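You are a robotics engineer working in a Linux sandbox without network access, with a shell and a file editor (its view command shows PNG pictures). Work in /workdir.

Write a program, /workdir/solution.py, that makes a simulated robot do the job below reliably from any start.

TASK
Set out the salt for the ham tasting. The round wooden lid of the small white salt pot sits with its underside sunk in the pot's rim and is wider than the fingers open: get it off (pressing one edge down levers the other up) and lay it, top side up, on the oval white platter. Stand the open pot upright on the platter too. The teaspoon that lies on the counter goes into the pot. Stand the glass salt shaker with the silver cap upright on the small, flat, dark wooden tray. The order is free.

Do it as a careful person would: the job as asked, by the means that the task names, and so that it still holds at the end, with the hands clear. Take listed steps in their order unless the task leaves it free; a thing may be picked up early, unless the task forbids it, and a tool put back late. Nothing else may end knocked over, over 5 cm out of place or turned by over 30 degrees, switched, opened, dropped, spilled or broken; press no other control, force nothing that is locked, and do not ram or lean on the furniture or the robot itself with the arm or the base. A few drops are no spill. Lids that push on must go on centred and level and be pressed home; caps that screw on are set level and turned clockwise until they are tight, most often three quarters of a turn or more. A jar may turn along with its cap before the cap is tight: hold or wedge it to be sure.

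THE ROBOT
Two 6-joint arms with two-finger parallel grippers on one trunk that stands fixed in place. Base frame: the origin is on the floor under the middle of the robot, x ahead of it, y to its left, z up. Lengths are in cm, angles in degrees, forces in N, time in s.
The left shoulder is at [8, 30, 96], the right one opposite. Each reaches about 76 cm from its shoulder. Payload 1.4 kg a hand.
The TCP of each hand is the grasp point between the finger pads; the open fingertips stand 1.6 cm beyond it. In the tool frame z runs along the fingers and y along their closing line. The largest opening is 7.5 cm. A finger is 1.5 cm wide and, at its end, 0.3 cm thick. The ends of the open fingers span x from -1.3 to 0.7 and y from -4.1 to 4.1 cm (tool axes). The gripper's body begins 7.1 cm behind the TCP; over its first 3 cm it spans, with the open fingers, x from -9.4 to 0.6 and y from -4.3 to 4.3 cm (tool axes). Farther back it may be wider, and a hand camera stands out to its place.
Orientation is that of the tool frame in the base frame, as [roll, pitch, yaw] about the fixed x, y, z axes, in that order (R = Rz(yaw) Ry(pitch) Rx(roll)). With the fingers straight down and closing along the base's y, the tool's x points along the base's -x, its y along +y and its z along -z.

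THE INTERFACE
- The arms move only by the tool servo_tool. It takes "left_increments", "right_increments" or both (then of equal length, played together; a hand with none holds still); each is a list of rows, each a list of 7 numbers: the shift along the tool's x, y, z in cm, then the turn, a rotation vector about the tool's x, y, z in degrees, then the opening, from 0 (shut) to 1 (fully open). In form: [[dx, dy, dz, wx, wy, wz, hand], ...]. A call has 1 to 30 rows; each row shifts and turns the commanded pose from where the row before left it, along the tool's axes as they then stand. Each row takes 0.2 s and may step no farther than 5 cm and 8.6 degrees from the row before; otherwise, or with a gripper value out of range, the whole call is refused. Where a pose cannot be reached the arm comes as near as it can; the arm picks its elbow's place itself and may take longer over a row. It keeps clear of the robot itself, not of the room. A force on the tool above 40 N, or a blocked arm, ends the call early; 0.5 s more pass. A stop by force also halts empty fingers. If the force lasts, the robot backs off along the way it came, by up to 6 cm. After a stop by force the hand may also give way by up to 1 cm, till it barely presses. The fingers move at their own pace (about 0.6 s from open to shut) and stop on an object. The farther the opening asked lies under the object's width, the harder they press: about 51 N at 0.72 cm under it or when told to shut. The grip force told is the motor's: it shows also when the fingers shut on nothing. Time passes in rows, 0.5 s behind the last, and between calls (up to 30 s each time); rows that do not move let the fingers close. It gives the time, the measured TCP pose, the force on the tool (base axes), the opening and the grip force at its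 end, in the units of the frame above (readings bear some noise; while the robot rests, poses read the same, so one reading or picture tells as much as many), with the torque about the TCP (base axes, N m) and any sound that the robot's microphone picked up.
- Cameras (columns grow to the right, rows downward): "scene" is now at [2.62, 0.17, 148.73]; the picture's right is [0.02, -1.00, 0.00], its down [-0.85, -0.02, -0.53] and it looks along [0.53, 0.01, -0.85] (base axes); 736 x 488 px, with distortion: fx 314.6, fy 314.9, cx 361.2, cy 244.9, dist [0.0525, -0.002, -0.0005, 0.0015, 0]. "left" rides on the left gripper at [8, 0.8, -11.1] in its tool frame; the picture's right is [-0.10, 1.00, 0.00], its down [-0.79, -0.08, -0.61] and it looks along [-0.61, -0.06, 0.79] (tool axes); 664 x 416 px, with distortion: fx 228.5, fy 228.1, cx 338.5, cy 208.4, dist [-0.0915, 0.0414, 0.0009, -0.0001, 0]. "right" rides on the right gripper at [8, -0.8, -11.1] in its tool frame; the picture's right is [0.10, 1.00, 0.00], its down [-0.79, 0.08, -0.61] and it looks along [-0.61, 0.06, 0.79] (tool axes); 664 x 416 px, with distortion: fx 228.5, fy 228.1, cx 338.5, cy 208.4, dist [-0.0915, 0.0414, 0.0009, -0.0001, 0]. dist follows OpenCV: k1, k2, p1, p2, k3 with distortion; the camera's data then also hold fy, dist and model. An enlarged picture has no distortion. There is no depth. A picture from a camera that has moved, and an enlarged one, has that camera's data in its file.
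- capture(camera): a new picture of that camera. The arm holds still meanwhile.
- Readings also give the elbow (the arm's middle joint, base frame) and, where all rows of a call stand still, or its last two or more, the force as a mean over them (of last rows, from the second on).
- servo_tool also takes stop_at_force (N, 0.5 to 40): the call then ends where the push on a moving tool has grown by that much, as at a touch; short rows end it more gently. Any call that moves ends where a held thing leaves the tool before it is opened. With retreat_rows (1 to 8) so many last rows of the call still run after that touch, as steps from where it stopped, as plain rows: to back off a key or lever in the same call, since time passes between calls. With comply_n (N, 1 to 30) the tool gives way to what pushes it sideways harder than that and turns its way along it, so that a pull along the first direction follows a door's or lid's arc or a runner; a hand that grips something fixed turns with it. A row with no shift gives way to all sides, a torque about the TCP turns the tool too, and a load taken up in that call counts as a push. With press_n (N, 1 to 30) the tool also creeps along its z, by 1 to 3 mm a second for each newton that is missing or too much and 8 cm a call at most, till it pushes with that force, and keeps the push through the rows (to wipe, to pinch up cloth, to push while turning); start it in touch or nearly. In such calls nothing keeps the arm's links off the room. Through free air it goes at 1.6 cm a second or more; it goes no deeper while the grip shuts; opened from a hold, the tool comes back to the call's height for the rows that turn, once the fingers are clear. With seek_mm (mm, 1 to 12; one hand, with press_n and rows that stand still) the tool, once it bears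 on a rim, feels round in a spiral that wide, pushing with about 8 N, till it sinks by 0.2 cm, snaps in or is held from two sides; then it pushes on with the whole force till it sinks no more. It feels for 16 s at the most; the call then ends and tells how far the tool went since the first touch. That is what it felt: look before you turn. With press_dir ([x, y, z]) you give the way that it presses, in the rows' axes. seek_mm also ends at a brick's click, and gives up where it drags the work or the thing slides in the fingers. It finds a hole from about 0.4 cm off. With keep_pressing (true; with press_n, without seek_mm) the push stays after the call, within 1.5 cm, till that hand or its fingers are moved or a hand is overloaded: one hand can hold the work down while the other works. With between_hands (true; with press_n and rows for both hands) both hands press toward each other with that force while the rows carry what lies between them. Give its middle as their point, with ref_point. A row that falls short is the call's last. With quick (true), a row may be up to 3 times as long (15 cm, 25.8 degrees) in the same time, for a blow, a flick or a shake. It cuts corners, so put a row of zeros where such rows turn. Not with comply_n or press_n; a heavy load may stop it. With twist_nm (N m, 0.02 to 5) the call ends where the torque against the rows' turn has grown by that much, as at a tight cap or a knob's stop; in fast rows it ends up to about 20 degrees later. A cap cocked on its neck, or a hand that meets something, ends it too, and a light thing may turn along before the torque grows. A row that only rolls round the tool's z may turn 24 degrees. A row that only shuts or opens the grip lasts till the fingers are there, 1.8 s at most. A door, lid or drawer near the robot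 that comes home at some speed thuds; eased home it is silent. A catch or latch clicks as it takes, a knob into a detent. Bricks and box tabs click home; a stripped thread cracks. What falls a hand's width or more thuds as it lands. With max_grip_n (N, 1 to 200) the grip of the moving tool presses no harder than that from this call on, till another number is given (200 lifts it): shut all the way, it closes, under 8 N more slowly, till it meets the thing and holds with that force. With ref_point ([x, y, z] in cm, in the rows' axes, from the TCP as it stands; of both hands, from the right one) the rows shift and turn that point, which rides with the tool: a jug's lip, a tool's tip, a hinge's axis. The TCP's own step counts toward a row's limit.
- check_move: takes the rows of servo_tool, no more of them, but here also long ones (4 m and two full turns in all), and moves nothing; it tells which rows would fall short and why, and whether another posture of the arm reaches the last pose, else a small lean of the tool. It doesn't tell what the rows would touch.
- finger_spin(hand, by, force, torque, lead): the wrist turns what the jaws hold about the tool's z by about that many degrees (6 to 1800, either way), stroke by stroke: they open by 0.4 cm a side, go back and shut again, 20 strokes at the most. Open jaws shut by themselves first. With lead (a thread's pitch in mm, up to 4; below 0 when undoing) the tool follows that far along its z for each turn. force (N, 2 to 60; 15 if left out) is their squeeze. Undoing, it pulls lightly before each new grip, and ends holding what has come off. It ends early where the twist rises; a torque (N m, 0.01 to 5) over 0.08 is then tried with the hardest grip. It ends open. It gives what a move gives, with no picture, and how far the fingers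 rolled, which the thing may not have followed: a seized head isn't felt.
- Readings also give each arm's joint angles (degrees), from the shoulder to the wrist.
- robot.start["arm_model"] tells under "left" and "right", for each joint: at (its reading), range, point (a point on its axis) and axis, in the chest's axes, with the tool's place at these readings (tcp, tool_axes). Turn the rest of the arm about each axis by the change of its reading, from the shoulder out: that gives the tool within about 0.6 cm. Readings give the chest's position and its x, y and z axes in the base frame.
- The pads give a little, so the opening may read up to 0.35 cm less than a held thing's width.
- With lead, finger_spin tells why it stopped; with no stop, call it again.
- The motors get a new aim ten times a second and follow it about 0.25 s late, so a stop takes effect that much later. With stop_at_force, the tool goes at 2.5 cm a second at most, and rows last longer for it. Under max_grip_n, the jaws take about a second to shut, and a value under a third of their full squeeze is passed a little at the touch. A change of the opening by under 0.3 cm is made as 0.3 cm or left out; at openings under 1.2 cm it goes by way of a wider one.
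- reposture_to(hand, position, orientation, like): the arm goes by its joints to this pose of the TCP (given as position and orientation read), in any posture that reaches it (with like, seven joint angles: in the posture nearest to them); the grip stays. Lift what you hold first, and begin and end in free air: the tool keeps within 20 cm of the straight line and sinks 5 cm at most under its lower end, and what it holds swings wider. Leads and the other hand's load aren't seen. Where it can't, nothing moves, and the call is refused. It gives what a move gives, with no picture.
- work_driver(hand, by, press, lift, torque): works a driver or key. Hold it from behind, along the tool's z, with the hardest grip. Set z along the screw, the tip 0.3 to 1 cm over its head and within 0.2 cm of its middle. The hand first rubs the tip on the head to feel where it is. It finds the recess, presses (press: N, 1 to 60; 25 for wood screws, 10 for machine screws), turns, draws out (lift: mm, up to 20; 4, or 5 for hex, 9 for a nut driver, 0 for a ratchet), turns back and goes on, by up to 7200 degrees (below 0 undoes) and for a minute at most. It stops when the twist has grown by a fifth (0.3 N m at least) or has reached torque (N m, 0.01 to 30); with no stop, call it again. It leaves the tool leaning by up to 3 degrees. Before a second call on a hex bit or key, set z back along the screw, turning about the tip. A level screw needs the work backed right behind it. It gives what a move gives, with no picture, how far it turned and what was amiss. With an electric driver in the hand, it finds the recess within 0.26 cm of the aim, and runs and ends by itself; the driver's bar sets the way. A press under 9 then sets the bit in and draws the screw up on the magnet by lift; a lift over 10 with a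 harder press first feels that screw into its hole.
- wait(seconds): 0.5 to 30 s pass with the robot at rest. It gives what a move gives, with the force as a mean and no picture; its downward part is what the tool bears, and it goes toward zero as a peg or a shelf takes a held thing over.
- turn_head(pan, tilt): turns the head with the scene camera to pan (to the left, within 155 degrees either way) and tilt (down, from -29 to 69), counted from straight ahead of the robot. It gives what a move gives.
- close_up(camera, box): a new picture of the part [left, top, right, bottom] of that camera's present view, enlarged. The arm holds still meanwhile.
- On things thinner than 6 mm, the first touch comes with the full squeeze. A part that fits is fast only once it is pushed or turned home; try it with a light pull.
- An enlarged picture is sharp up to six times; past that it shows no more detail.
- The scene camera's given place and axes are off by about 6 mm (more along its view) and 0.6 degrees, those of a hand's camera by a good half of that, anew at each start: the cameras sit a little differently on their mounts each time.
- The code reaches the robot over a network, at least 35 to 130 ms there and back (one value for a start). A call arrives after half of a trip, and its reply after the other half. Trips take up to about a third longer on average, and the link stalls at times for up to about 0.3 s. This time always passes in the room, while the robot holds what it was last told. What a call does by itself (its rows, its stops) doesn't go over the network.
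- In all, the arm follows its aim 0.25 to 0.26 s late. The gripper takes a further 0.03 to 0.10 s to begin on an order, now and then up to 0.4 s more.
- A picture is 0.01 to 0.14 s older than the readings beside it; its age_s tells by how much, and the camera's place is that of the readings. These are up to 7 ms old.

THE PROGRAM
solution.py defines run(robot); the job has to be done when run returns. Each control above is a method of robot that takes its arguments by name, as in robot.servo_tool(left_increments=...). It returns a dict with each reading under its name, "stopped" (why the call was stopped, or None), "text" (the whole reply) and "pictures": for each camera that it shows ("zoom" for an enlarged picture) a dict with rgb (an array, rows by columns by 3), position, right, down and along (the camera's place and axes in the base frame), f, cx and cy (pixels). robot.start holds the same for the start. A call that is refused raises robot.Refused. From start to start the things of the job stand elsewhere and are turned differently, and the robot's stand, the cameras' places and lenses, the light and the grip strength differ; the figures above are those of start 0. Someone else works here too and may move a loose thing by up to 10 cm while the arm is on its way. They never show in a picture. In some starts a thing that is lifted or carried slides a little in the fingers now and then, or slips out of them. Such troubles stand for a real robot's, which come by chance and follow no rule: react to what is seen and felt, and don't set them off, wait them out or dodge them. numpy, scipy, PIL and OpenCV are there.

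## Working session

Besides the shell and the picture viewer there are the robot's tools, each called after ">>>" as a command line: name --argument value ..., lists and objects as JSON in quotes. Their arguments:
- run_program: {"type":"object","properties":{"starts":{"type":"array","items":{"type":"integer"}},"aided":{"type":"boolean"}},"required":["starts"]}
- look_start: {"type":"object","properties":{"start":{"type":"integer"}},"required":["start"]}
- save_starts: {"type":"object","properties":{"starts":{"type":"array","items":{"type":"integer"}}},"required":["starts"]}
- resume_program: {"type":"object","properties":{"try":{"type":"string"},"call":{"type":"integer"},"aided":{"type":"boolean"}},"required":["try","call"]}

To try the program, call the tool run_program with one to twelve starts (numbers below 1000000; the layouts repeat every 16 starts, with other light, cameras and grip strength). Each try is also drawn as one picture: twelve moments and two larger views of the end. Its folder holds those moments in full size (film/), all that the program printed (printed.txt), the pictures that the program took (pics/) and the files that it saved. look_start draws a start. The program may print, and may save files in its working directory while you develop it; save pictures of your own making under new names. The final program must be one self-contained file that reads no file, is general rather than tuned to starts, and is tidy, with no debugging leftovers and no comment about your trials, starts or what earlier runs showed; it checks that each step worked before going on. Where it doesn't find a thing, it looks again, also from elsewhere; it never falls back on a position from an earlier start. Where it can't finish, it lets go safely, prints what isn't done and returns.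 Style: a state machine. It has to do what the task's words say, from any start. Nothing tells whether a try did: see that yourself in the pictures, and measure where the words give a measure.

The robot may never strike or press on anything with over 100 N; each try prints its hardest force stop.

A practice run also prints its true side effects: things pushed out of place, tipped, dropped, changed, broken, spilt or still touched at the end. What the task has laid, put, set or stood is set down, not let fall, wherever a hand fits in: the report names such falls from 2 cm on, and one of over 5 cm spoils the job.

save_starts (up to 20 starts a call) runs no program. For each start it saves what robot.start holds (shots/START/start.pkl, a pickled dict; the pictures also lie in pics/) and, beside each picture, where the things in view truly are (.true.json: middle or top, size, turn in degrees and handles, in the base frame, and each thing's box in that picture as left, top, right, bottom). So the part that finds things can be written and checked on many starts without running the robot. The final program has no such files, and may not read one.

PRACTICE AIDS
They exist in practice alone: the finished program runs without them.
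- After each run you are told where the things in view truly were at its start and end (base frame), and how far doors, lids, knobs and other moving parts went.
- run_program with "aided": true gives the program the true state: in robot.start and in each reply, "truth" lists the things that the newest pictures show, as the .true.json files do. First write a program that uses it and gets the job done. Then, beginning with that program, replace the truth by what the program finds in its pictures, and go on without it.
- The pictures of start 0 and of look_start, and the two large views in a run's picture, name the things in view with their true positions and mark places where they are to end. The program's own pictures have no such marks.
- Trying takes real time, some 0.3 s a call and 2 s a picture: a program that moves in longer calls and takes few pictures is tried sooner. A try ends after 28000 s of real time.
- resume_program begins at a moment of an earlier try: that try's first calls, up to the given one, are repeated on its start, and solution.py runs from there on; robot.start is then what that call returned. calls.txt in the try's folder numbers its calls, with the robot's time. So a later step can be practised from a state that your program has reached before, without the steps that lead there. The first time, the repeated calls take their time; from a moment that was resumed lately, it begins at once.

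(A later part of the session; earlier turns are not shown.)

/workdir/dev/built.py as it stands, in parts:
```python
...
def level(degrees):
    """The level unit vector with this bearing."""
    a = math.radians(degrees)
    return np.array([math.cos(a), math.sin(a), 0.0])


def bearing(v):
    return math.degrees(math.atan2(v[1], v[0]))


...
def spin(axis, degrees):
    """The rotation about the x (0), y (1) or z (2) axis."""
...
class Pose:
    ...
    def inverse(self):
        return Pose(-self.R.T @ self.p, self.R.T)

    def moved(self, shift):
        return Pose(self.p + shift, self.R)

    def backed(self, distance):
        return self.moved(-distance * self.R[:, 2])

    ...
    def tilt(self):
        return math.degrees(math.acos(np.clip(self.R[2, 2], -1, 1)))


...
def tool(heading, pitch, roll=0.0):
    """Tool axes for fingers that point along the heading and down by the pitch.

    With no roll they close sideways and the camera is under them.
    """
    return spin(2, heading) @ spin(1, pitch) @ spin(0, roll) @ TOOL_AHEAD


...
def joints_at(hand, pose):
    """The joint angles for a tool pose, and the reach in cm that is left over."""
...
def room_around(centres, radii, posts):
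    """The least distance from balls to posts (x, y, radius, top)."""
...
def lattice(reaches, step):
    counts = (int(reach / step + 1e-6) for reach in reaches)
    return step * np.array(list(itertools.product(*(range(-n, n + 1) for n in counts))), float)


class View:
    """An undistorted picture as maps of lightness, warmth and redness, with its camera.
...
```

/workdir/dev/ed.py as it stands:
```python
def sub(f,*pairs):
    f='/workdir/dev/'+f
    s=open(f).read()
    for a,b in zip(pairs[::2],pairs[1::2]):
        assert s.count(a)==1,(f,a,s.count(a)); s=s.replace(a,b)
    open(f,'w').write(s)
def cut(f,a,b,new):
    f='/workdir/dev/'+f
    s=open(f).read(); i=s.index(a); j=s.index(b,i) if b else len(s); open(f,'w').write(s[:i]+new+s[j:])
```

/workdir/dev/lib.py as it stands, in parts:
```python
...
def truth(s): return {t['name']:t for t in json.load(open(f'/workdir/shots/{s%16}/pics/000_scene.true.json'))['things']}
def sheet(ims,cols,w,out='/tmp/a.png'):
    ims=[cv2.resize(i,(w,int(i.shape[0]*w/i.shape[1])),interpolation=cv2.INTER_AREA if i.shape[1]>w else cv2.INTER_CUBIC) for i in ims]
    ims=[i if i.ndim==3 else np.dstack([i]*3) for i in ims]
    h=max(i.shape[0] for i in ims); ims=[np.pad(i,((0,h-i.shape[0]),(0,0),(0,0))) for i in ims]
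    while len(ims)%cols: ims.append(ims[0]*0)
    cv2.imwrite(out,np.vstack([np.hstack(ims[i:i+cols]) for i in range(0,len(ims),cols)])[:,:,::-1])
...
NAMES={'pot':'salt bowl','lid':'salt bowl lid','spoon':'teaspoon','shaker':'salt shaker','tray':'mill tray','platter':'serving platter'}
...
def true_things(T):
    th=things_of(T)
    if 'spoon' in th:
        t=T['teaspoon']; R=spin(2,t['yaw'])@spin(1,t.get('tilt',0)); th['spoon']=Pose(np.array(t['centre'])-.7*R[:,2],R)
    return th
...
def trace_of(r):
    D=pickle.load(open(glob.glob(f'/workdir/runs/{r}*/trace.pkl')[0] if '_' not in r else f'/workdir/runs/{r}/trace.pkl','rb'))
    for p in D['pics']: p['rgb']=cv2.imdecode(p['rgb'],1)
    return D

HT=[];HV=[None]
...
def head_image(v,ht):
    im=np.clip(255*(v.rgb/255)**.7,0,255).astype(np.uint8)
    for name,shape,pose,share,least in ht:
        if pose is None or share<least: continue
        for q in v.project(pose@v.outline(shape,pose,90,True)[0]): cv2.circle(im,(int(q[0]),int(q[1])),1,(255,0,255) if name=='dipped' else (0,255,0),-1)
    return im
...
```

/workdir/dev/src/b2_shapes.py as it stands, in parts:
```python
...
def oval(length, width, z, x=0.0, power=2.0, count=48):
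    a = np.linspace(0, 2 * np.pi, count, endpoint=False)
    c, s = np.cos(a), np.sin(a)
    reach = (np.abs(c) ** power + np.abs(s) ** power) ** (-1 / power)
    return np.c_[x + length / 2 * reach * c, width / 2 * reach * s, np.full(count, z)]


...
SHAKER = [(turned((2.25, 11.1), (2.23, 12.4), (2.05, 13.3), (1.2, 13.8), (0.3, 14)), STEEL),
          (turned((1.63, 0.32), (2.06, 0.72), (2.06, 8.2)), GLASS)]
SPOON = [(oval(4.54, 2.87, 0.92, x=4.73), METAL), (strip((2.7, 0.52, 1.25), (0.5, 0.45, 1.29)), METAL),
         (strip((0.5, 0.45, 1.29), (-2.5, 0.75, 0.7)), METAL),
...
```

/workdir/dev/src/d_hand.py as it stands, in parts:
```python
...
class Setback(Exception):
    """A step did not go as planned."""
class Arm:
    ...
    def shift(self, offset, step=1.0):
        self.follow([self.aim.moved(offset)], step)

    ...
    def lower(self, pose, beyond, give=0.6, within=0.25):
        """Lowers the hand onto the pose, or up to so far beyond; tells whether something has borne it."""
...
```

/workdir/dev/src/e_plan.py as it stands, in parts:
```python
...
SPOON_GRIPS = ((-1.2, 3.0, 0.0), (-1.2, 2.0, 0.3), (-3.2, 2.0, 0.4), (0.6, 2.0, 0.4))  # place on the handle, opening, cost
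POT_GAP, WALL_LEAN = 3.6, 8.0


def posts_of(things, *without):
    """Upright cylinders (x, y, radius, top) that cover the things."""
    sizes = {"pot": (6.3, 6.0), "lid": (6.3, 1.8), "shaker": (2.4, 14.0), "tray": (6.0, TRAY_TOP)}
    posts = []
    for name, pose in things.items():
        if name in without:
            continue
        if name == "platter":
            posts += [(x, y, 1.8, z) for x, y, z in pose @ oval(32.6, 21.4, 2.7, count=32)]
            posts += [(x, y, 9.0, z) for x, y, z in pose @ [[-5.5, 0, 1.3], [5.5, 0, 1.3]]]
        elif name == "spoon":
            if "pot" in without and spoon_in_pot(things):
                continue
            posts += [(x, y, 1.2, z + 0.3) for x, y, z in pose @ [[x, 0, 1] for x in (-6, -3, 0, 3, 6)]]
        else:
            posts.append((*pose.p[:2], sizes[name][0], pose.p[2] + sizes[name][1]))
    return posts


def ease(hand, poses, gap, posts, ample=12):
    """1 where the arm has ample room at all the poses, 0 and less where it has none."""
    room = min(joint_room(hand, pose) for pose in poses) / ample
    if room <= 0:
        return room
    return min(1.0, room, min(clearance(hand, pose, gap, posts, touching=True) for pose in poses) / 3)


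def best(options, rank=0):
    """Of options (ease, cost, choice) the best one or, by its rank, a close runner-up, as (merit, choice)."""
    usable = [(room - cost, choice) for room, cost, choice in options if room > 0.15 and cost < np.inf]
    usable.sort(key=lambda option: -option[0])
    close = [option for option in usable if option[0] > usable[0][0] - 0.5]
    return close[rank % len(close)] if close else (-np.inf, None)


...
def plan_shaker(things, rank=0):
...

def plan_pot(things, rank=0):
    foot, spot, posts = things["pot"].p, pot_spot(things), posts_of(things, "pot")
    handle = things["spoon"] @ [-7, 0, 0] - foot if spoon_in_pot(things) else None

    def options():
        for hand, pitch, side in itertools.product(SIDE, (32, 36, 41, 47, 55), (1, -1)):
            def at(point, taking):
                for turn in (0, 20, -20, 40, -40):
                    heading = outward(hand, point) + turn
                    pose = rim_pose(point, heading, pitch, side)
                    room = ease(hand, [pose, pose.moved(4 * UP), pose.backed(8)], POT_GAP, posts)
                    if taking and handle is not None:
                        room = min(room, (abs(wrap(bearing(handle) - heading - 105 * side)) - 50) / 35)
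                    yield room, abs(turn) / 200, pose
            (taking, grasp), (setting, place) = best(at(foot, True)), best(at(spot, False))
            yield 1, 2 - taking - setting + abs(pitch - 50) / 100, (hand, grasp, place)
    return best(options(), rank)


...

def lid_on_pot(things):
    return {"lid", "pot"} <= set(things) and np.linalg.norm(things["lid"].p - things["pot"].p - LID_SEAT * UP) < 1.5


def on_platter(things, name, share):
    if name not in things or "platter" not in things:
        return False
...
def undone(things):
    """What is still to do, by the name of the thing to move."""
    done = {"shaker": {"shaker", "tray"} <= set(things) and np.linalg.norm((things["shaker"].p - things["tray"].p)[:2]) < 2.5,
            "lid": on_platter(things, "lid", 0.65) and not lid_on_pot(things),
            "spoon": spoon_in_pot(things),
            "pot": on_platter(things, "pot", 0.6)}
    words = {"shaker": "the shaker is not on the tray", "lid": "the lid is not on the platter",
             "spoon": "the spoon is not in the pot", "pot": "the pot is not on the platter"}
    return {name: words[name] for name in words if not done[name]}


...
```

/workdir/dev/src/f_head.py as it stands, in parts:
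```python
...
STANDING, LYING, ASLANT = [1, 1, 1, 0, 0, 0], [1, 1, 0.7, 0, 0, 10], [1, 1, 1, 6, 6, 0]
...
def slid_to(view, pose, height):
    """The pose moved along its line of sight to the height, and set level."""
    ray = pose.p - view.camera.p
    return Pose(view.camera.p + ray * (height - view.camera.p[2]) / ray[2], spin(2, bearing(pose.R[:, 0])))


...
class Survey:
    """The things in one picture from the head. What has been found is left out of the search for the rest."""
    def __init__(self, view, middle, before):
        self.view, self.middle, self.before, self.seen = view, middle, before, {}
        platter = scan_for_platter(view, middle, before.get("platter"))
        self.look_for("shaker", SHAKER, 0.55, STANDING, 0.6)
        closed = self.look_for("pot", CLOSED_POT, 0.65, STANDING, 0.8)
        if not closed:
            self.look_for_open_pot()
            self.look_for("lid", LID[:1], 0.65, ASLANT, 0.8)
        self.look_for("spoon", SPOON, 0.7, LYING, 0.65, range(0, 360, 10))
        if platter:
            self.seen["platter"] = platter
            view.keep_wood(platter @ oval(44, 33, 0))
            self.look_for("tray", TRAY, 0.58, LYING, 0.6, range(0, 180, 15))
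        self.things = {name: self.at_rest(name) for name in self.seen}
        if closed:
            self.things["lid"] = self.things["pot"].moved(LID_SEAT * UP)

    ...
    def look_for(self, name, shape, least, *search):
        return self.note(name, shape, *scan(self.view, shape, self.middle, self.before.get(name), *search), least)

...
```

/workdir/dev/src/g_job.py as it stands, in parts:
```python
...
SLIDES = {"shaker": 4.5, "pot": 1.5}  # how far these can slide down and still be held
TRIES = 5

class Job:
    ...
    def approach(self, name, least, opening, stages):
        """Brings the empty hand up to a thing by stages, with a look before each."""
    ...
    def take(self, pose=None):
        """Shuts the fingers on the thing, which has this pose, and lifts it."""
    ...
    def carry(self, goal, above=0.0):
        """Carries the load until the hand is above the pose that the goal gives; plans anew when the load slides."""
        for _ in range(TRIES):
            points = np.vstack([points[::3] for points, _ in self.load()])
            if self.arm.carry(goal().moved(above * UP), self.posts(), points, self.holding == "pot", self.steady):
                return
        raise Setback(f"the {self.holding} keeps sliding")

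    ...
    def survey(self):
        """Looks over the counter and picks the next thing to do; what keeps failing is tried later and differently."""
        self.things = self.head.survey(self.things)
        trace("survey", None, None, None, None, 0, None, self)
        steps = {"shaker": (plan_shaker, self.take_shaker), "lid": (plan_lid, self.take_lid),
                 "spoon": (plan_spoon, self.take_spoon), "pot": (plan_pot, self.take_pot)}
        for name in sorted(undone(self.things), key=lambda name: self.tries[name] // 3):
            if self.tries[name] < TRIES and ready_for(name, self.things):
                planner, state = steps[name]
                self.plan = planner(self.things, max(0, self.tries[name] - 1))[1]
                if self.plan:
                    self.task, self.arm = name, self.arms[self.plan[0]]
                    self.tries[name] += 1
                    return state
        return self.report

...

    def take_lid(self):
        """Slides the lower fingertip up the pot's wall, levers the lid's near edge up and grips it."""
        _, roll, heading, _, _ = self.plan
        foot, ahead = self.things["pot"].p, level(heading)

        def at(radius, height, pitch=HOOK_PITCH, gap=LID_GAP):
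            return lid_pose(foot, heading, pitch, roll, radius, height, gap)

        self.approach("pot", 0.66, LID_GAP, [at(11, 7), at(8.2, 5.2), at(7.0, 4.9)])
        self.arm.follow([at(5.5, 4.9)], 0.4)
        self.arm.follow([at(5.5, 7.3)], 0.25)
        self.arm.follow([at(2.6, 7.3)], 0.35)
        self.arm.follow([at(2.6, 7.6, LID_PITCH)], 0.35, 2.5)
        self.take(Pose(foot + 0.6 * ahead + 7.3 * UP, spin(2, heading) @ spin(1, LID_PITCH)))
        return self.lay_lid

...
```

```bash
cd /workdir/dev; cat > /tmp/t.py <<'E'
import sys; sys.path.insert(0,'/workdir/dev')
from lib import *
for s in range(16):
    T=truth(s); print(s,' '.join('%s %s'%(n[-6:],np.array(T[n]['centre'][:2]).round()) for n in ('salt shaker','mill tray','salt bowl','teaspoon','serving platter')), [n for n in T if n not in NAMES.values()] if s==0 else '')
D=trace_of('030_start70')
for i,c in enumerate(D['calls'][:45]):
    t=c[3]['salt shaker']
    print(i+1,c[0],c[2].get('time_s'),c[2].get('right_position'),c[2].get('right_finger_gap'),t and (t['centre'],t.get('tilt'),t.get('yaw')))
print(D['calls'][-1][3]['salt shaker'])
E
python /tmp/t.py
```

```text
0 shaker [ 45. -12.] l tray [ 50. -24.] t bowl [50. 28.] aspoon [44.  6.] latter [70. 11.] ['salt shaker cap']
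1 shaker [48.  3.] l tray [ 49. -16.] t bowl [50. 35.] aspoon [46. 16.] latter [70. 18.] 
2 shaker [ 45. -14.] l tray [ 52. -29.] t bowl [42. 17.] aspoon [39. -2.] latter [61.  0.] 
3 shaker [ 52. -22.] l tray [ 48. -35.] t bowl [50.  4.] aspoon [45. -7.] latter [ 70. -13.] 
4 shaker [ 39. -13.] l tray [ 50. -33.] t bowl [45. 13.] aspoon [40. -2.] latter [64. -4.] 
5 shaker [45.  3.] l tray [ 57. -14.] t bowl [47. 32.] aspoon [46. 18.] latter [66. 15.] 
6 shaker [ 42. -26.] l tray [ 58. -31.] t bowl [46. 12.] aspoon [47. -7.] latter [65. -5.] 
7 shaker [46. -8.] l tray [ 65. -22.] t bowl [44. 22.] aspoon [43.  4.] latter [63.  5.] 
8 shaker [ 38. -28.] l tray [ 53. -38.] t bowl [45.  2.] aspoon [ 43. -15.] latter [ 64. -15.] 
9 shaker [ 41. -20.] l tray [ 59. -33.] t bowl [40. 16.] aspoon [ 37. -11.] latter [60. -1.] 
10 shaker [ 43. -43.] l tray [ 48. -55.] t bowl [ 50. -12.] aspoon [ 49. -34.] latter [ 70. -29.] 
11 shaker [ 47. -30.] l tray [ 58. -40.] t bowl [50. -0.] aspoon [ 43. -16.] latter [ 70. -18.] 
12 shaker [ 44. -14.] l tray [ 64. -15.] t bowl [50. 28.] aspoon [46. 11.] latter [70. 11.] 
13 shaker [ 43. -13.] l tray [ 47. -26.] t bowl [50. 10.] aspoon [45. -3.] latter [70. -7.] 
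14 shaker [ 43. -31.] l tray [ 45. -47.] t bowl [50. -1.] aspoon [ 48. -18.] latter [ 70. -18.] 
15 shaker [47. -2.] l tray [58. -7.] t bowl [50. 33.] aspoon [49. 16.] latter [70. 16.] 
1 servo_tool 2.0 [29.13, -37.81, 88.44] 7.51 ([42.4, -26.2, 96.1], 0, 138.0)
2 servo_tool 6.4 [29.13, -37.81, 88.44] 7.51 ([42.4, -26.2, 96.1], 0, 138.0)
3 capture None None None ([42.4, -26.2, 96.1], 0, 138.0)
4 servo_tool 8.8 [25.97, -38.02, 107.68] 7.51 ([42.4, -26.2, 96.1], 0, 138.0)
5 servo_tool 11.6 [18.49, -47.88, 109.66] 7.51 ([42.4, -26.2, 96.1], 0, 138.0)
6 capture None None None ([42.4, -26.2, 96.1], 0, 138.0)
7 turn_head 13.0 [18.49, -47.88, 109.65] 7.51 ([42.4, -26.2, 96.1], 0, 138.0)
8 capture None None None ([42.4, -26.2, 96.1], 0, 138.0)
9 turn_head 15.8 [18.52, -47.86, 109.65] 7.51 ([42.4, -26.2, 96.1], 0, 138.0)
10 capture None None None ([42.4, -26.2, 96.1], 0, 138.0)
11 close_up None None None ([42.4, -26.2, 96.1], 0, 138.0)
12 servo_tool 37.7 [36.28, -26.86, 104.46] 7.51 ([42.4, -26.2, 96.1], 0, 138.0)
13 capture None None None ([42.4, -26.2, 96.1], 0, 138.0)
14 servo_tool 41.0 [39.57, -26.72, 100.13] 7.51 ([42.4, -26.2, 96.1], 0, 138.0)
15 servo_tool 41.9 [39.51, -26.69, 99.79] 7.51 ([42.4, -26.2, 96.1], 0, 138.0)
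16 capture None None None ([42.4, -26.2, 96.1], 0, 138.0)
17 servo_tool 44.8 [42.2, -26.39, 96.95] 7.51 ([42.4, -26.2, 96.1], 0, 138.0)
18 servo_tool 45.9 [42.47, -26.38, 96.95] 7.51 ([42.4, -26.2, 96.1], 0, 138.0)
19 servo_tool 48.1 [42.57, -26.35, 97.03] 4.33 ([42.4, -26.2, 96.1], 0, 138.0)
20 servo_tool 49.5 [41.82, -26.46, 97.62] 4.33 ([41.6, -26.3, 96.6], 3, 138.0)
21 servo_tool 50.7 [41.83, -26.44, 98.87] 4.33 ([41.6, -26.3, 97.9], 3, 138.0)
22 capture None None None ([41.6, -26.3, 97.9], 3, 138.0)
23 servo_tool 52.6 [48.12, -28.67, 100.75] 4.33 ([47.9, -28.5, 99.8], 2, 135.0)
24 capture None None None ([47.9, -28.5, 99.8], 2, 135.0)
25 servo_tool 55.4 [54.04, -31.0, 101.68] 0.0 ([42.5, -32.8, 92.3], 90, 87.0)
26 servo_tool 58.0 [54.03, -30.98, 101.67] 7.51 ([42.2, -38.9, 92.3], 90, -92.0)
27 servo_tool 60.5 [47.53, -30.87, 107.39] 7.51 ([42.2, -38.9, 92.3], 90, -92.0)
28 servo_tool 64.7 [18.77, -48.01, 109.83] 7.51 ([42.2, -38.9, 92.3], 90, -92.0)
29 close_up None None None ([42.2, -38.9, 92.3], 90, -92.0)
30 turn_head 68.0 [18.75, -48.0, 109.8] 7.51 ([42.2, -38.9, 92.3], 90, -92.0)
31 capture None None None ([42.2, -38.9, 92.3], 90, -92.0)
32 close_up None None None ([42.2, -38.9, 92.3], 90, -92.0)
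33 turn_head 70.8 [18.74, -47.99, 109.79] 7.51 ([42.2, -38.9, 92.3], 90, -92.0)
34 capture None None None ([42.2, -38.9, 92.3], 90, -92.0)
35 close_up None None None ([42.2, -38.9, 92.3], 90, -92.0)
36 servo_tool 80.6 [18.73, -48.0, 109.75] 7.51 ([42.2, -38.9, 92.3], 90, -92.0)
37 capture None None None ([42.2, -38.9, 92.3], 90, -92.0)
38 servo_tool 82.3 [18.72, -47.99, 109.74] 7.51 ([42.2, -38.9, 92.3], 90, -92.0)
39 servo_tool 83.2 [18.72, -47.99, 109.74] 7.51 ([42.2, -38.9, 92.3], 90, -92.0)
40 capture None None None ([42.2, -38.9, 92.3], 90, -92.0)
41 servo_tool 84.9 [18.72, -47.99, 109.74] 7.51 ([42.2, -38.9, 92.3], 90, -92.0)
42 servo_tool 85.7 [18.72, -47.99, 109.73] 7.51 ([42.2, -38.9, 92.3], 90, -92.0)
43 servo_tool 86.5 [18.72, -47.99, 109.73] 7.51 ([42.2, -38.9, 92.3], 90, -92.0)
44 servo_tool 87.3 [18.72, -47.99, 109.73] 7.51 ([42.2, -38.9, 92.3], 90, -92.0)
45 servo_tool 89.0 [18.72, -47.99, 109.73] 7.51 ([42.2, -38.9, 92.3], 90, -92.0)
{'name': 'salt shaker', 'centre': [42.2, -38.9, 92.3], 'size': [4.5, 4.5, 12.2], 'yaw': -92.0, 'tilt': 90, 'foot_top_z': [89.2, 95.3]}
```

```bash
cd /workdir/dev; cp -r src src_030; cat > /tmp/e.py <<'E'
import sys; sys.path.insert(0,'/workdir/dev')
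from ed import *
sub('src/b2_shapes.py','''SPOON = [(oval(4.54''','''ON_ITS_SIDE = Pose([-7, 0, 2.15], spin(1, 90))
LYING_SHAKER = [(ON_ITS_SIDE @ points, tint) for points, tint in SHAKER]
SPOON = [(oval(4.54''')
sub('src/e_plan.py','''"lid": (6.3, 1.8), "shaker": (2.4, 14.0), "tray"''','''"lid": (6.3, 1.8), "tray"''',
'''        elif name == "spoon":
''','''        elif name == "shaker":
            posts += [(x, y, 2.4, z + 2.3) for x, y, z in pose @ np.outer((1.5, 5, 8.5, 11.7), UP)]
        elif name == "spoon":
''',
'''def plan_pot(things, rank=0):''','''def plan_righting(things, rank=0):
    """The toppled shaker is taken from its cap's side and stood on a free spot nearby, farther from the counter's edge."""
    lying, posts = things["shaker"] @ ON_ITS_SIDE.inverse(), posts_of(things, "shaker")
    spots = [np.r_[lying.p[:2], COUNTER] + [4, 0, 0] + shift for shift in lattice((4, 12, 0), 4)]
    spots.sort(key=lambda spot: np.linalg.norm(spot - lying.p) / 4 - min(8, room_around(spot[None], 0.0, posts)))

    def options():
        for hand, way, slant, lean in itertools.product(SIDE, (1, -1), (18, 26, 34, 44), (0, 8, -8, 16, -16)):
            R = spin(2, 90 - 90 * way) @ spin(0, lean) @ tool(0, 90 + way * slant)
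            grasp = lying @ Pose([0.5, 0, 2.0 + abs(lean) / 18], R)
            taking = ease(hand, [grasp, grasp.backed(5), grasp.moved(5 * UP)], FULL_GAP, posts, 7)

            def places():
                for spot, turn in itertools.product(spots[:4], range(0, 360, 20)):
                    pose = Pose(spot, spin(2, turn)) @ things["shaker"].inverse() @ grasp
                    swing = np.abs(joints_at(hand, pose)[0] - joints_at(hand, grasp)[0]).max()
                    yield ease(hand, [pose, pose.backed(8), pose.moved(4 * UP)], FULL_GAP, posts, 7), swing / 300, (pose, spot)
            setting, place = best(places()) if taking > 0.15 else (0, None)
            if place:
                yield taking, 1 - setting + (lean / 25) ** 2, (hand, grasp, *place)
    return best(options(), rank)


def plan_pot(things, rank=0):''')
E
python /tmp/e.py
cat > p9.py <<'E'
from lib import *
import time
from multiprocessing import Pool
def one(k):
    rng=np.random.default_rng(k); s=k%16; th=true_things(truth(s))
    for _ in range(100):
        foot=th['shaker'].p+(th['tray'].p-th['shaker'].p)*rng.uniform(0,1); h=rng.uniform(0,360)
        mid=foot+9*level(h)+rng.normal(0,3)*level(h+90); mid[2]=90
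        pose=Pose(mid,spin(2,h))@ON_ITS_SIDE
        pts=pose@np.outer((0,4,8,12),UP); pts[:,2]=90
        if room_around(pts,2.2,posts_of(th,'shaker','tray'))>0 and mid[0]>th['platter'].p[0]-30: break
    th['shaker']=pose; t=time.time(); m,p=plan_righting(th)
    return k,mid[:2].round(),round(h),round(m,2),p and (p[0],joints_at(p[0],p[1])[0].round(),joints_at(p[0],p[2])[0].round(),p[3][:2].round()),round(time.time()-t,1)
if __name__=='__main__':
    R=Pool(8).map(one,range(int(sys.argv[1])))
    for r in sorted(R,key=lambda r:r[2]):
        if r[4] is None or len(sys.argv)>2: print(*r)
    print(np.mean([r[4] is not None for r in R]),max(r[5] for r in R))
E
nproc; python p9.py 96
```

```text
2
25 [ 53. -24.] 0 -inf None 0.1
80 [ 58. -22.] 7 -inf None 0.1
60 [ 59. -10.] 10 -inf None 0.1
92 [ 65. -14.] 27 -inf None 0.1
46 [ 53. -42.] 28 -inf None 0.1
42 [ 57. -50.] 34 -inf None 0.1
29 [ 51. -10.] 47 -inf None 0.1
17 [55. -6.] 58 -inf None 0.1
3 [ 52. -14.] 85 -inf None 0.1
67 [ 45. -33.] 215 -inf None 0.3
62 [ 43. -50.] 269 -inf None 0.1
74 [ 48. -52.] 269 -inf None 0.1
41 [ 59. -41.] 276 -inf None 0.1
89 [ 56. -36.] 277 -inf None 0.1
61 [ 44. -27.] 278 -inf None 0.3
30 [ 53. -48.] 282 -inf None 0.1
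87 [ 60. -25.] 282 -inf None 0.1
94 [ 44. -44.] 284 -inf None 0.1
5 [ 57. -20.] 291 -inf None 0.1
45 [ 53. -25.] 292 -inf None 0.2
26 [ 49. -61.] 293 -inf None 0.1
59 [ 63. -41.] 297 -inf None 0.1
50 [ 57. -33.] 300 -inf None 0.1
68 [ 52. -29.] 305 -inf None 0.1
16 [ 57. -29.] 307 -inf None 0.1
13 [ 54. -29.] 308 -inf None 0.1
82 [ 60. -34.] 308 -inf None 0.1
55 [ 67. -27.] 313 -inf None 0.1
58 [ 47. -58.] 317 -inf None 0.1
28 [ 67. -21.] 319 -inf None 0.1
7 [ 65. -23.] 323 -inf None 0.1
84 [ 50. -39.] 324 -inf None 0.1
91 [ 56. -41.] 328 -inf None 0.1
78 [ 51. -44.] 329 -inf None 0.1
95 [64. -4.] 329 -inf None 0.1
19 [ 59. -30.] 333 -inf None 0.1
38 [ 62. -30.] 336 -inf None 0.1
75 [ 63. -41.] 336 -inf None 0.1
93 [ 56. -24.] 337 -inf None 0.1
12 [ 58. -15.] 341 -inf None 0.1
1 [57. -8.] 342 -inf None 0.1
6 [ 57. -29.] 355 -inf None 0.1
8 [ 51. -36.] 355 -inf None 0.1
76 [ 69. -13.] 355 -inf None 0.1
63 [ 62. -10.] 357 -inf None 0.1
0.53125 12.2
```

```bash
cd /workdir/dev; cat > /tmp/e.py <<'E'
import sys; sys.path.insert(0,'/workdir/dev')
from ed import *
cut('src/e_plan.py','def plan_righting','def plan_pot','''def free_spots(things, posts, near):
    """The four best free places within the part of the counter that the things span."""
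    places = np.array([pose.p for pose in things.values()])
    (front, right, _), (_, left, _) = places.min(0) + 3, places.max(0) - 3
    spots = [np.array([x, y, COUNTER]) for x in front + np.arange(0, 13, 4) for y in np.arange(right, left, 4)]
    return sorted(spots, key=lambda spot: np.linalg.norm(spot - near) / 8 - min(8, room_around(spot[None], 0.0, posts)))[:4]


def plan_righting(things, rank=0):
    """A toppled shaker is stood on a free spot. Where its cap lies out of reach for that, it is first turned round."""
    shaker, posts = things["shaker"], posts_of(things, "shaker")
    lying = shaker @ ON_ITS_SIDE.inverse()
    ends = [Pose(spot, spin(2, turn)) for spot in free_spots(things, posts, lying.p) for turn in range(0, 360, 20)]
    ends += [end @ ON_ITS_SIDE for end in ends if end.R[0, 0] < 0]
    ends = [end for end in ends if room_around(end @ SHAKER_AXIS, 2.4, posts) > 1]

    def grasps():
        for hand, way, pitch, lean in itertools.product(SIDE, (0, 180), (48, 56, 64, 72, 108, 116, 124), (0, 8, -8, 16, -16)):
            grasp = lying @ Pose([0.5, 0, 2.0 + abs(lean) / 18], spin(2, way) @ spin(0, lean) @ tool(0, pitch))
            room = ease(hand, [grasp, grasp.backed(3), grasp.moved(4 * UP)], FULL_GAP, posts, 7)
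            if room > 0.15:
                yield room, (lean / 25) ** 2 + 2 * (grasp.R[:, 2] @ lying.R[:, 0] > 0), hand, grasp

    def settings(hand, grasp):
        grip, posture = shaker.inverse() @ grasp, joints_at(hand, grasp)[0]
        for end in ends:
            pose = end @ grip
            swing = np.max(np.abs(joints_at(hand, pose)[0] - posture))
            room = ease(hand, [pose, pose.backed(6), pose.moved(4 * UP)], FULL_GAP, posts, 7)
            yield room, swing / 300 + toppled(end) * (2 + end.R[0, 2] / 2), end

    def options():
        for room, cost, hand, grasp in sorted(grasps(), key=lambda grasp: grasp[1] - grasp[0])[:16]:
            setting, end = best(settings(hand, grasp))
            yield room, cost + 1 - setting, (hand, grasp, end)
    return best(options(), rank)


''')
sub('src/e_plan.py','pose @ np.outer((1.5, 5, 8.5, 11.7), UP)]','pose @ SHAKER_AXIS]',
'''POT_GAP, WALL_LEAN = 3.6, 8.0
''','''POT_GAP, WALL_LEAN = 3.6, 8.0
SHAKER_AXIS = np.outer((1.5, 5, 8.5, 11.7), UP)
''','''def lid_on_pot(things):''','''def toppled(pose):
    return pose.tilt() > 60


def lid_on_pot(things):''')
E
python /tmp/e.py
cat > p9.py <<'E'
from lib import *
import time
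from multiprocessing import Pool
def fall(k):
    rng=np.random.default_rng(k); s=k%16; th=true_things(truth(s))
    for _ in range(100):
        foot=th['shaker'].p+(th['tray'].p-th['shaker'].p)*rng.uniform(0,1); h=rng.uniform(0,360)
        mid=foot+9*level(h)+rng.normal(0,3)*level(h+90); mid[2]=90
        pose=Pose(mid,spin(2,h))@ON_ITS_SIDE
        pts=pose@np.outer((0,4,8,12),UP); pts[:,2]=90
        if room_around(pts,2.2,posts_of(th,'shaker','tray'))>0 and mid[0]>th['platter'].p[0]-28: break
    th['shaker']=pose
    return th,mid,h
def one(k):
    th,mid,h=fall(k); t=time.time(); out=[]; ok=False
    for n in range(3):
        m,p=plan_righting(th)
        if not p: break
        out.append('%.2f %s %s %s %s h%.0f'%(m,p[0],joints_at(p[0],p[1])[0].round(),joints_at(p[0],p[2]@th['shaker'].inverse()@p[1])[0].round(),p[2].p[:2].round(),bearing(p[2].R[:,2])))
        th['shaker']=p[2]
        if not toppled(p[2]): ok=plan_shaker(th)[1] is not None; break
    return k,mid[:2].round(),round(h),ok,out,round(time.time()-t,1)
if __name__=='__main__':
    R=Pool(2).map(one,range(int(sys.argv[1])))
    for r in sorted(R,key=lambda r:r[2]):
        if not r[3] or len(sys.argv)>2: print(*r)
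    print(np.mean([r[3] for r in R]),np.bincount([len(r[4]) for r in R if r[3]]),max(r[5] for r in R))
E
time python p9.py 96
```

```text
92 [ 65. -14.] 27 False [] 0.1
42 [ 57. -50.] 34 False [] 0.5
67 [ 45. -33.] 215 False [] 0.1
74 [ 48. -52.] 269 False [] 0.1
77 [ 52. -32.] 273 False [] 0.2
61 [ 44. -27.] 278 False [] 0.2
30 [ 53. -48.] 282 False [] 0.2
87 [ 60. -25.] 282 False [] 0.1
94 [ 44. -44.] 284 False [] 0.2
5 [ 57. -20.] 291 False [] 0.3
45 [ 53. -25.] 292 False [] 0.1
26 [ 49. -61.] 293 False [] 0.3
59 [ 63. -41.] 297 False [] 0.1
13 [ 54. -29.] 308 False [] 0.6
55 [ 67. -27.] 313 False [] 0.1
58 [ 47. -58.] 317 False [] 0.1
85 [ 58. -10.] 317 False [] 0.1
28 [ 67. -21.] 319 False [] 0.1
7 [ 65. -23.] 323 False [] 0.1
84 [ 50. -39.] 324 False [] 0.4
72 [ 58. -46.] 327 False [] 0.3
91 [ 56. -41.] 328 False [] 0.1
95 [64. -4.] 329 False [] 0.1
19 [ 59. -30.] 333 False [] 0.1
38 [ 62. -30.] 336 False [] 0.1
75 [ 63. -41.] 336 False [] 0.1
93 [ 56. -24.] 337 False [] 0.7
12 [ 58. -15.] 341 False [] 0.1
1 [57. -8.] 342 False [] 0.3
6 [ 57. -29.] 355 False [] 0.1
8 [ 51. -36.] 355 False [] 0.1
76 [ 69. -13.] 355 False [] 0.0
63 [ 62. -10.] 357 False [] 0.1
0.65625 [ 0 46 17] 3.0
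real	0m51.687s
user	1m39.875s
sys	0m0.228s
```

```bash
cd /workdir/dev; cat > /tmp/t.py <<'E'
import sys; sys.path.insert(0,'/workdir/dev')
from p9 import *
for k in (92,42,67,74,77,61,87,94,5,45,13,84,72,12,1,6,8,63):
    th,mid,h=fall(k); lying=th['shaker']@ON_ITS_SIDE.inverse(); o=[]
    for posts in (posts_of(th,'shaker'),posts_of(th,'shaker','tray'),[]):
        b=(-9,)
        for hand, way, pitch, lean in itertools.product(SIDE, (0, 180), (48, 56, 64, 72, 108, 116, 124), (0, 8, -8, 16, -16)):
            grasp = lying @ Pose([0.5, 0, 2.0 + abs(lean) / 18], spin(2, way) @ spin(0, lean) @ tool(0, pitch))
            room = ease(hand, [grasp, grasp.backed(3), grasp.moved(4 * UP)], FULL_GAP, posts, 7)
            b=max(b,(round(room,2),hand,way,pitch,lean))
        o.append(b)
    print(k,mid[:2].round(),round(h),o)
E
python /tmp/t.py
```

```text
92 [ 65. -14.] 27 [(np.float64(-0.04), 'right', 0, 48, -16), (0.13, 'right', 0, 48, -16), (0.13, 'right', 0, 48, -16)]
42 [ 57. -50.] 34 [(1.0, 'right', 0, 56, -16), (1.0, 'right', 0, 56, -16), (1.0, 'right', 0, 56, -16)]
67 [ 45. -33.] 215 [(np.float64(0.07), 'right', 180, 48, -8), (1.0, 'right', 180, 72, 16), (1.0, 'right', 180, 72, 16)]
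74 [ 48. -52.] 269 [(np.float64(0.01), 'right', 0, 48, 0), (1.0, 'right', 180, 116, 8), (1.0, 'right', 180, 116, 8)]
77 [ 52. -32.] 273 [(np.float64(0.28), 'right', 0, 48, 8), (1.0, 'right', 180, 116, -8), (1.0, 'right', 180, 116, -8)]
61 [ 44. -27.] 278 [(np.float64(0.11), 'right', 0, 48, 8), (1.0, 'right', 180, 116, 0), (1.0, 'right', 180, 116, 0)]
87 [ 60. -25.] 282 [(-0.11, 'right', 180, 108, -16), (-0.11, 'right', 180, 108, -16), (-0.11, 'right', 180, 108, -16)]
94 [ 44. -44.] 284 [(np.float64(0.01), 'right', 0, 48, 0), (1.0, 'right', 180, 116, 16), (1.0, 'right', 180, 116, 16)]
5 [ 57. -20.] 291 [(np.float64(0.48), 'right', 0, 48, 16), (1.0, 'right', 180, 116, -16), (1.0, 'right', 180, 116, -16)]
45 [ 53. -25.] 292 [(np.float64(0.01), 'right', 0, 48, 0), (1.0, 'right', 180, 116, 0), (1.0, 'right', 180, 116, 0)]
13 [ 54. -29.] 308 [(np.float64(0.76), 'right', 0, 48, -8), (1.0, 'right', 0, 72, 16), (1.0, 'right', 0, 72, 16)]
84 [ 50. -39.] 324 [(np.float64(0.66), 'right', 0, 48, 16), (1.0, 'right', 0, 72, 16), (1.0, 'right', 0, 72, 16)]
72 [ 58. -46.] 327 [(1.0, 'right', 0, 56, 16), (1.0, 'right', 0, 56, 16), (1.0, 'right', 0, 56, 16)]
12 [ 58. -15.] 341 [(np.float64(0.14), 'right', 0, 48, 8), (1.0, 'right', 0, 64, 16), (1.0, 'right', 0, 64, 16)]
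1 [57. -8.] 342 [(np.float64(0.71), 'right', 0, 48, 0), (1.0, 'right', 0, 56, 16), (1.0, 'right', 0, 56, 16)]
6 [ 57. -29.] 355 [(np.float64(0.01), 'right', 0, 48, 0), (1.0, 'right', 0, 64, 16), (1.0, 'right', 0, 64, 16)]
8 [ 51. -36.] 355 [(np.float64(0.01), 'right', 0, 48, 0), (1.0, 'right', 0, 72, 16), (1.0, 'right', 0, 72, 16)]
63 [ 62. -10.] 357 [(np.float64(0.51), 'right', 0, 48, 16), (1.0, 'right', 0, 48, 16), (1.0, 'right', 0, 48, 16)]
```

```bash
cd /workdir/dev; cat > /tmp/e.py <<'E'
import sys; sys.path.insert(0,'/workdir/dev')
from ed import *
sub('src/e_plan.py','''grasp.moved(4 * UP)], FULL_GAP, posts, 7)
            if room''','''grasp.moved(4 * UP)], FULL_GAP, others, 7)
            if room''','''    shaker, posts = things["shaker"], posts_of(things, "shaker")
''','''    shaker, posts, others = things["shaker"], posts_of(things, "shaker"), posts_of(things, "shaker", "tray")
''','The four best free','The best free','posts)))[:4]','posts)))[:8]')
E
python /tmp/e.py; time python p9.py 96
```

```text
92 [ 65. -14.] 27 False [] 0.1
42 [ 57. -50.] 34 False [] 0.8
74 [ 48. -52.] 269 False [] 1.0
87 [ 60. -25.] 282 False [] 0.1
5 [ 57. -20.] 291 False [] 0.5
26 [ 49. -61.] 293 False [] 0.5
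13 [ 54. -29.] 308 False [] 0.6
55 [ 67. -27.] 313 False [] 0.1
58 [ 47. -58.] 317 False [] 1.1
85 [ 58. -10.] 317 False [] 0.5
28 [ 67. -21.] 319 False [] 0.1
7 [ 65. -23.] 323 False [] 0.2
72 [ 58. -46.] 327 False [] 0.3
95 [64. -4.] 329 False [] 0.0
19 [ 59. -30.] 333 False [] 0.1
38 [ 62. -30.] 336 False [] 0.3
93 [ 56. -24.] 337 False [] 0.4
1 [57. -8.] 342 False [] 0.4
8 [ 51. -36.] 355 False [] 0.5
76 [ 69. -13.] 355 False [] 0.1
63 [ 62. -10.] 357 False [] 0.1
0.78125 [ 0 52 23] 4.0
real	1m28.105s
user	2m48.786s
sys	0m0.129s
```

```bash
cd /workdir/dev; sed -i 's/if end.R\[0, 0\] < 0\]/if end.R[0, 0] < 0.2]/' src/e_plan.py; cat > /tmp/t.py <<'E'
import sys; sys.path.insert(0,'/workdir/dev')
from p9 import *
for k in (42,74,5,26,13,58,85,72,38,93,1,8):
    print(one(k)); th,mid,h=fall(k); posts=posts_of(th,'shaker')
    print('    ',[(s[:2].round().tolist(),round(room_around(s[None],0.,posts))) for s in free_spots(th,posts,mid)])
E
python /tmp/t.py
```

```text
(42, array([ 57., -50.]), 34, False, [], 0.8)
     [([64.0, -52.0], 6), ([56.0, -44.0], 6), ([60.0, -52.0], 5), ([60.0, -48.0], 5), ([52.0, -44.0], 5), ([56.0, -48.0], 4), ([52.0, -40.0], 4), ([52.0, -24.0], 6)]
(74, array([ 48., -52.]), 269, False, [], 1.0)
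     [([63.0, -52.0], 7), ([55.0, -44.0], 6), ([59.0, -48.0], 6), ([51.0, -44.0], 5), ([59.0, -52.0], 5), ([51.0, -40.0], 5), ([51.0, -24.0], 6), ([55.0, -48.0], 3)]
(5, array([ 57., -20.]), 291, True, ['-4.52 right [ 20.  43.  62.  58. -42.  88.] [ 18.  47.  55.  68.  43. -52.] [ 47. -14.] h80', '0.33 left [-35.  42.  65.  39. -31.  61.] [-52.  40.  73.  52.  46. 110.] [49.  1.] h0'], 2.4)
     [([49.0, -3.0], 8), ([49.0, 1.0], 8), ([49.0, 5.0], 7), ([53.0, -3.0], 6), ([49.0, -7.0], 5), ([53.0, 1.0], 5), ([49.0, 9.0], 6), ([57.0, -3.0], 4)]
(26, array([ 49., -61.]), 293, False, ['-3.97 right [-33.  33.  83.  25. -17.  32.] [-13.  46.  58.  50. -35.  62.] [ 56. -41.] h-80', '-4.29 right [-14.  39.  71.  37. -32.  62.] [-18.  46.  58.  40. -30.  59.] [ 58. -45.] h-80', '-4.40 right [-18.  46.  58.  40. -30.  59.] [-18.  46.  58.  40. -30.  59.] [ 58. -45.] h-80'], 1.1)
     [([62.0, -52.0], 7), ([54.0, -44.0], 6), ([58.0, -48.0], 5), ([50.0, -44.0], 5), ([50.0, -40.0], 5), ([58.0, -52.0], 4), ([62.0, -48.0], 4), ([58.0, -44.0], 4)]
(13, array([ 54., -29.]), 308, False, [], 0.4)
     [([52.0, -15.0], 6), ([56.0, -23.0], 4), ([48.0, -15.0], 5), ([48.0, -11.0], 5), ([52.0, -11.0], 5), ([56.0, -19.0], 3), ([52.0, -19.0], 3), ([60.0, -23.0], 2)]
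(58, array([ 47., -58.]), 317, False, ['-4.16 right [-35.  24.  96.  17.   0.  11.] [-13.  44.  61.  49. -35.  61.] [ 56. -41.] h-80', '-4.30 right [-14.  37.  74.  36. -32.  62.] [-18.  46.  58.  40. -30.  59.] [ 58. -45.] h-80', '-4.40 right [-18.  46.  58.  40. -30.  59.] [-18.  46.  58.  40. -30.  59.] [ 58. -45.] h-80'], 1.3)
     [([45.0, -40.0], 6), ([53.0, -44.0], 6), ([45.0, -44.0], 6), ([49.0, -44.0], 5), ([57.0, -48.0], 5), ([49.0, -40.0], 5), ([57.0, -44.0], 4), ([45.0, -24.0], 6)]
(85, array([ 58., -10.]), 317, True, ['-4.45 right [ 26.  43.  64.  42. -34.  66.] [ 18.  47.  55.  68.  43. -52.] [ 47. -14.] h80', '0.33 left [-35.  42.  65.  39. -31.  61.] [-52.  40.  73.  52.  46. 110.] [49.  1.] h0'], 2.1)
     [([49.0, -3.0], 8), ([49.0, 1.0], 8), ([49.0, 5.0], 7), ([53.0, -3.0], 6), ([49.0, -7.0], 5), ([53.0, 1.0], 5), ([49.0, 9.0], 6), ([57.0, -3.0], 4)]
(72, array([ 58., -46.]), 327, False, [], 0.2)
     [([46.0, -27.0], 7), ([46.0, -31.0], 4), ([50.0, -27.0], 4), ([50.0, -23.0], 3), ([50.0, -31.0], 2), ([46.0, -35.0], 2), ([46.0, -23.0], 3), ([54.0, -31.0], 2)]
(38, array([ 62., -30.]), 336, True, ['-3.64 right [  3.  41.  70.  31. -18.  21.] [ -1.  31.  82.  59.  41. -79.] [ 47. -31.] h80', '-0.07 right [ 24.  44.  65.  74. -30. -51.] [ -6.   4. 121.   2.  44. -28.] [ 49. -24.] h0'], 0.9)
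     [([49.0, -24.0], 6), ([49.0, -20.0], 6), ([53.0, -20.0], 4), ([49.0, -28.0], 4), ([53.0, -24.0], 3), ([61.0, -24.0], 2), ([57.0, -24.0], 1), ([53.0, -16.0], 2)]
(93, array([ 56., -24.]), 337, False, [], 0.6)
     [([52.0, -15.0], 6), ([56.0, -23.0], 4), ([48.0, -15.0], 5), ([48.0, -11.0], 5), ([52.0, -11.0], 5), ([56.0, -19.0], 3), ([52.0, -19.0], 3), ([60.0, -23.0], 2)]
(1, array([57., -8.]), 342, True, ['-3.68 right [ 27.  41.  68.  34. -23.  40.] [ 26.  46.  57.  54.  37. -43.] [48. -8.] h80', '0.62 left [-28.  44.  62.  53. -37.  68.] [-49.  43.  66.  61.  47. 103.] [49.  3.] h0'], 1.7)
     [([61.0, -9.0], 8), ([57.0, -5.0], 8), ([53.0, -1.0], 9), ([49.0, -1.0], 9), ([61.0, -5.0], 7), ([53.0, 3.0], 7), ([61.0, -13.0], 6), ([57.0, -1.0], 6)]
(8, array([ 51., -36.]), 355, False, [], 0.3)
     [([46.0, -27.0], 7), ([50.0, -27.0], 5), ([46.0, -31.0], 4), ([46.0, -23.0], 3), ([50.0, -23.0], 3), ([50.0, -31.0], 2), ([46.0, -35.0], 2), ([54.0, -31.0], 1)]
```

```bash
cd /workdir/dev; cat > /tmp/e.py <<'E'
import sys; sys.path.insert(0,'/workdir/dev')
from ed import *
sub('src/e_plan.py','if end.R[0, 0] < 0.2]','if end.R[0, 0] < min(0.2, lying.R[0, 0] - 0.3)]',
'''    done = {"shaker": {"shaker", "tray"} <= set(things) and np.linalg.norm((things["shaker"].p - things["tray"].p)[:2]) < 2.5,
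''','''    done = {"shaker": shaker_on_tray(things),
''','''def toppled(pose):
    return pose.tilt() > 60
''','''def toppled(pose):
    return pose.tilt() > 60


def shaker_on_tray(things):
    if not {"shaker", "tray"} <= set(things) or toppled(things["shaker"]):
        return False
    return np.linalg.norm((things["shaker"].p - things["tray"].p)[:2]) < 2.5
''')
sub('src/f_head.py','''        self.view, self.middle, self.before, self.seen = view, middle, before, {}
''','''        self.view, self.middle, self.seen = view, middle, {}
        self.before = {name: pose for name, pose in before.items() if not toppled(pose)}
''','''        self.look_for("shaker", SHAKER, 0.55, STANDING, 0.6)
''','''        upright = self.look_for("shaker", SHAKER, 0.55, STANDING, 0.6)
''','''        if platter:
            self.seen["platter"]''','''        lying = not upright and self.look_for("shaker", LYING_SHAKER, 0.55, LYING, 0.6, range(0, 360, 10))
        if platter:
            self.seen["platter"]''','''LID_SEAT * UP)

    def at_rest''','''LID_SEAT * UP)
        if lying:
            self.things["shaker"] = slid_to(view, self.seen["shaker"], COUNTER) @ ON_ITS_SIDE

    def at_rest''')
sub('src/g_job.py','''"pot": (plan_pot, self.take_pot)}
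''','''"pot": (plan_pot, self.take_pot)}
        if toppled(self.things.get("shaker", ORIGIN)):
            steps["shaker"] = plan_righting, self.take_toppled_shaker
''','''    def take_lid(self):''','''    def take_toppled_shaker(self):
        grasp = self.plan[1]
        self.approach("shaker", 0.52, FULL_GAP, [grasp.backed(6).moved(3 * UP), grasp.moved(4.5 * UP), grasp.moved(2.6 * UP)])
        self.arm.lower(grasp, 1.8, 0.7)
        self.arm.shift(0.5 * UP)
        self.take()
        return self.right_shaker

    def right_shaker(self):
        def place():
            return self.plan[2] @ self.held.inverse()

        self.carry(place, 2.6)
        if not self.arm.lower(place(), 2.5):
            raise Setback("nothing bears the shaker")
        self.arm.shift(0.4 * UP)
        return self.withdraw

    def take_lid(self):''','TRIES = 5','TRIES = 8')
E
python /tmp/e.py; cat > /tmp/t.py <<'E'
import sys,time; sys.path.insert(0,'/workdir/dev')
from lib import *
import lib
D=trace_of('030_start70'); ims=[]
pics=[p for p in D['pics'] if p.get('dist') is None and p['position'][2]>140]
print(len(pics))
for p in pics[1:5]:
    v=View(p,85); t=time.time(); HT.clear()
    S=Survey(v,np.array([53.,-13,90]),{}); print(' '.join('%s %.2f'%(h[0],h[3]) for h in HT),'%.0fs'%(time.time()-t), S.things.get('shaker') and (S.things['shaker']@[0,0,6.1],bearing(S.things['shaker'].R[:,2])))
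    ims.append(head_image(v,HT))
sheet(ims,2,700)
E
python /tmp/t.py
```

```text
16
platter 0.96 shaker 0.28 pot 0.92 spoon 0.97 shaker 0.86 tray 0.95 23s (array([ 43.27, -39.12,  92.15]), 177.33860172436616)
platter 0.96 shaker 0.24 pot 0.97 spoon 0.97 shaker 0.38 tray 0.98 21s None
platter 1.00 shaker 0.32 pot 0.16 pot 0.23 lid 0.20 spoon 0.94 shaker 0.88 tray 0.94 26s (array([ 43.11, -39.37,  92.15]), 177.3692305001157)
platter 0.99 shaker 0.32 pot 0.33 pot 0.82 lid 1.00 spoon 0.98 shaker 0.84 tray 0.94 21s (array([ 43.23, -39.13,  92.15]), 177.42554489696636)
```

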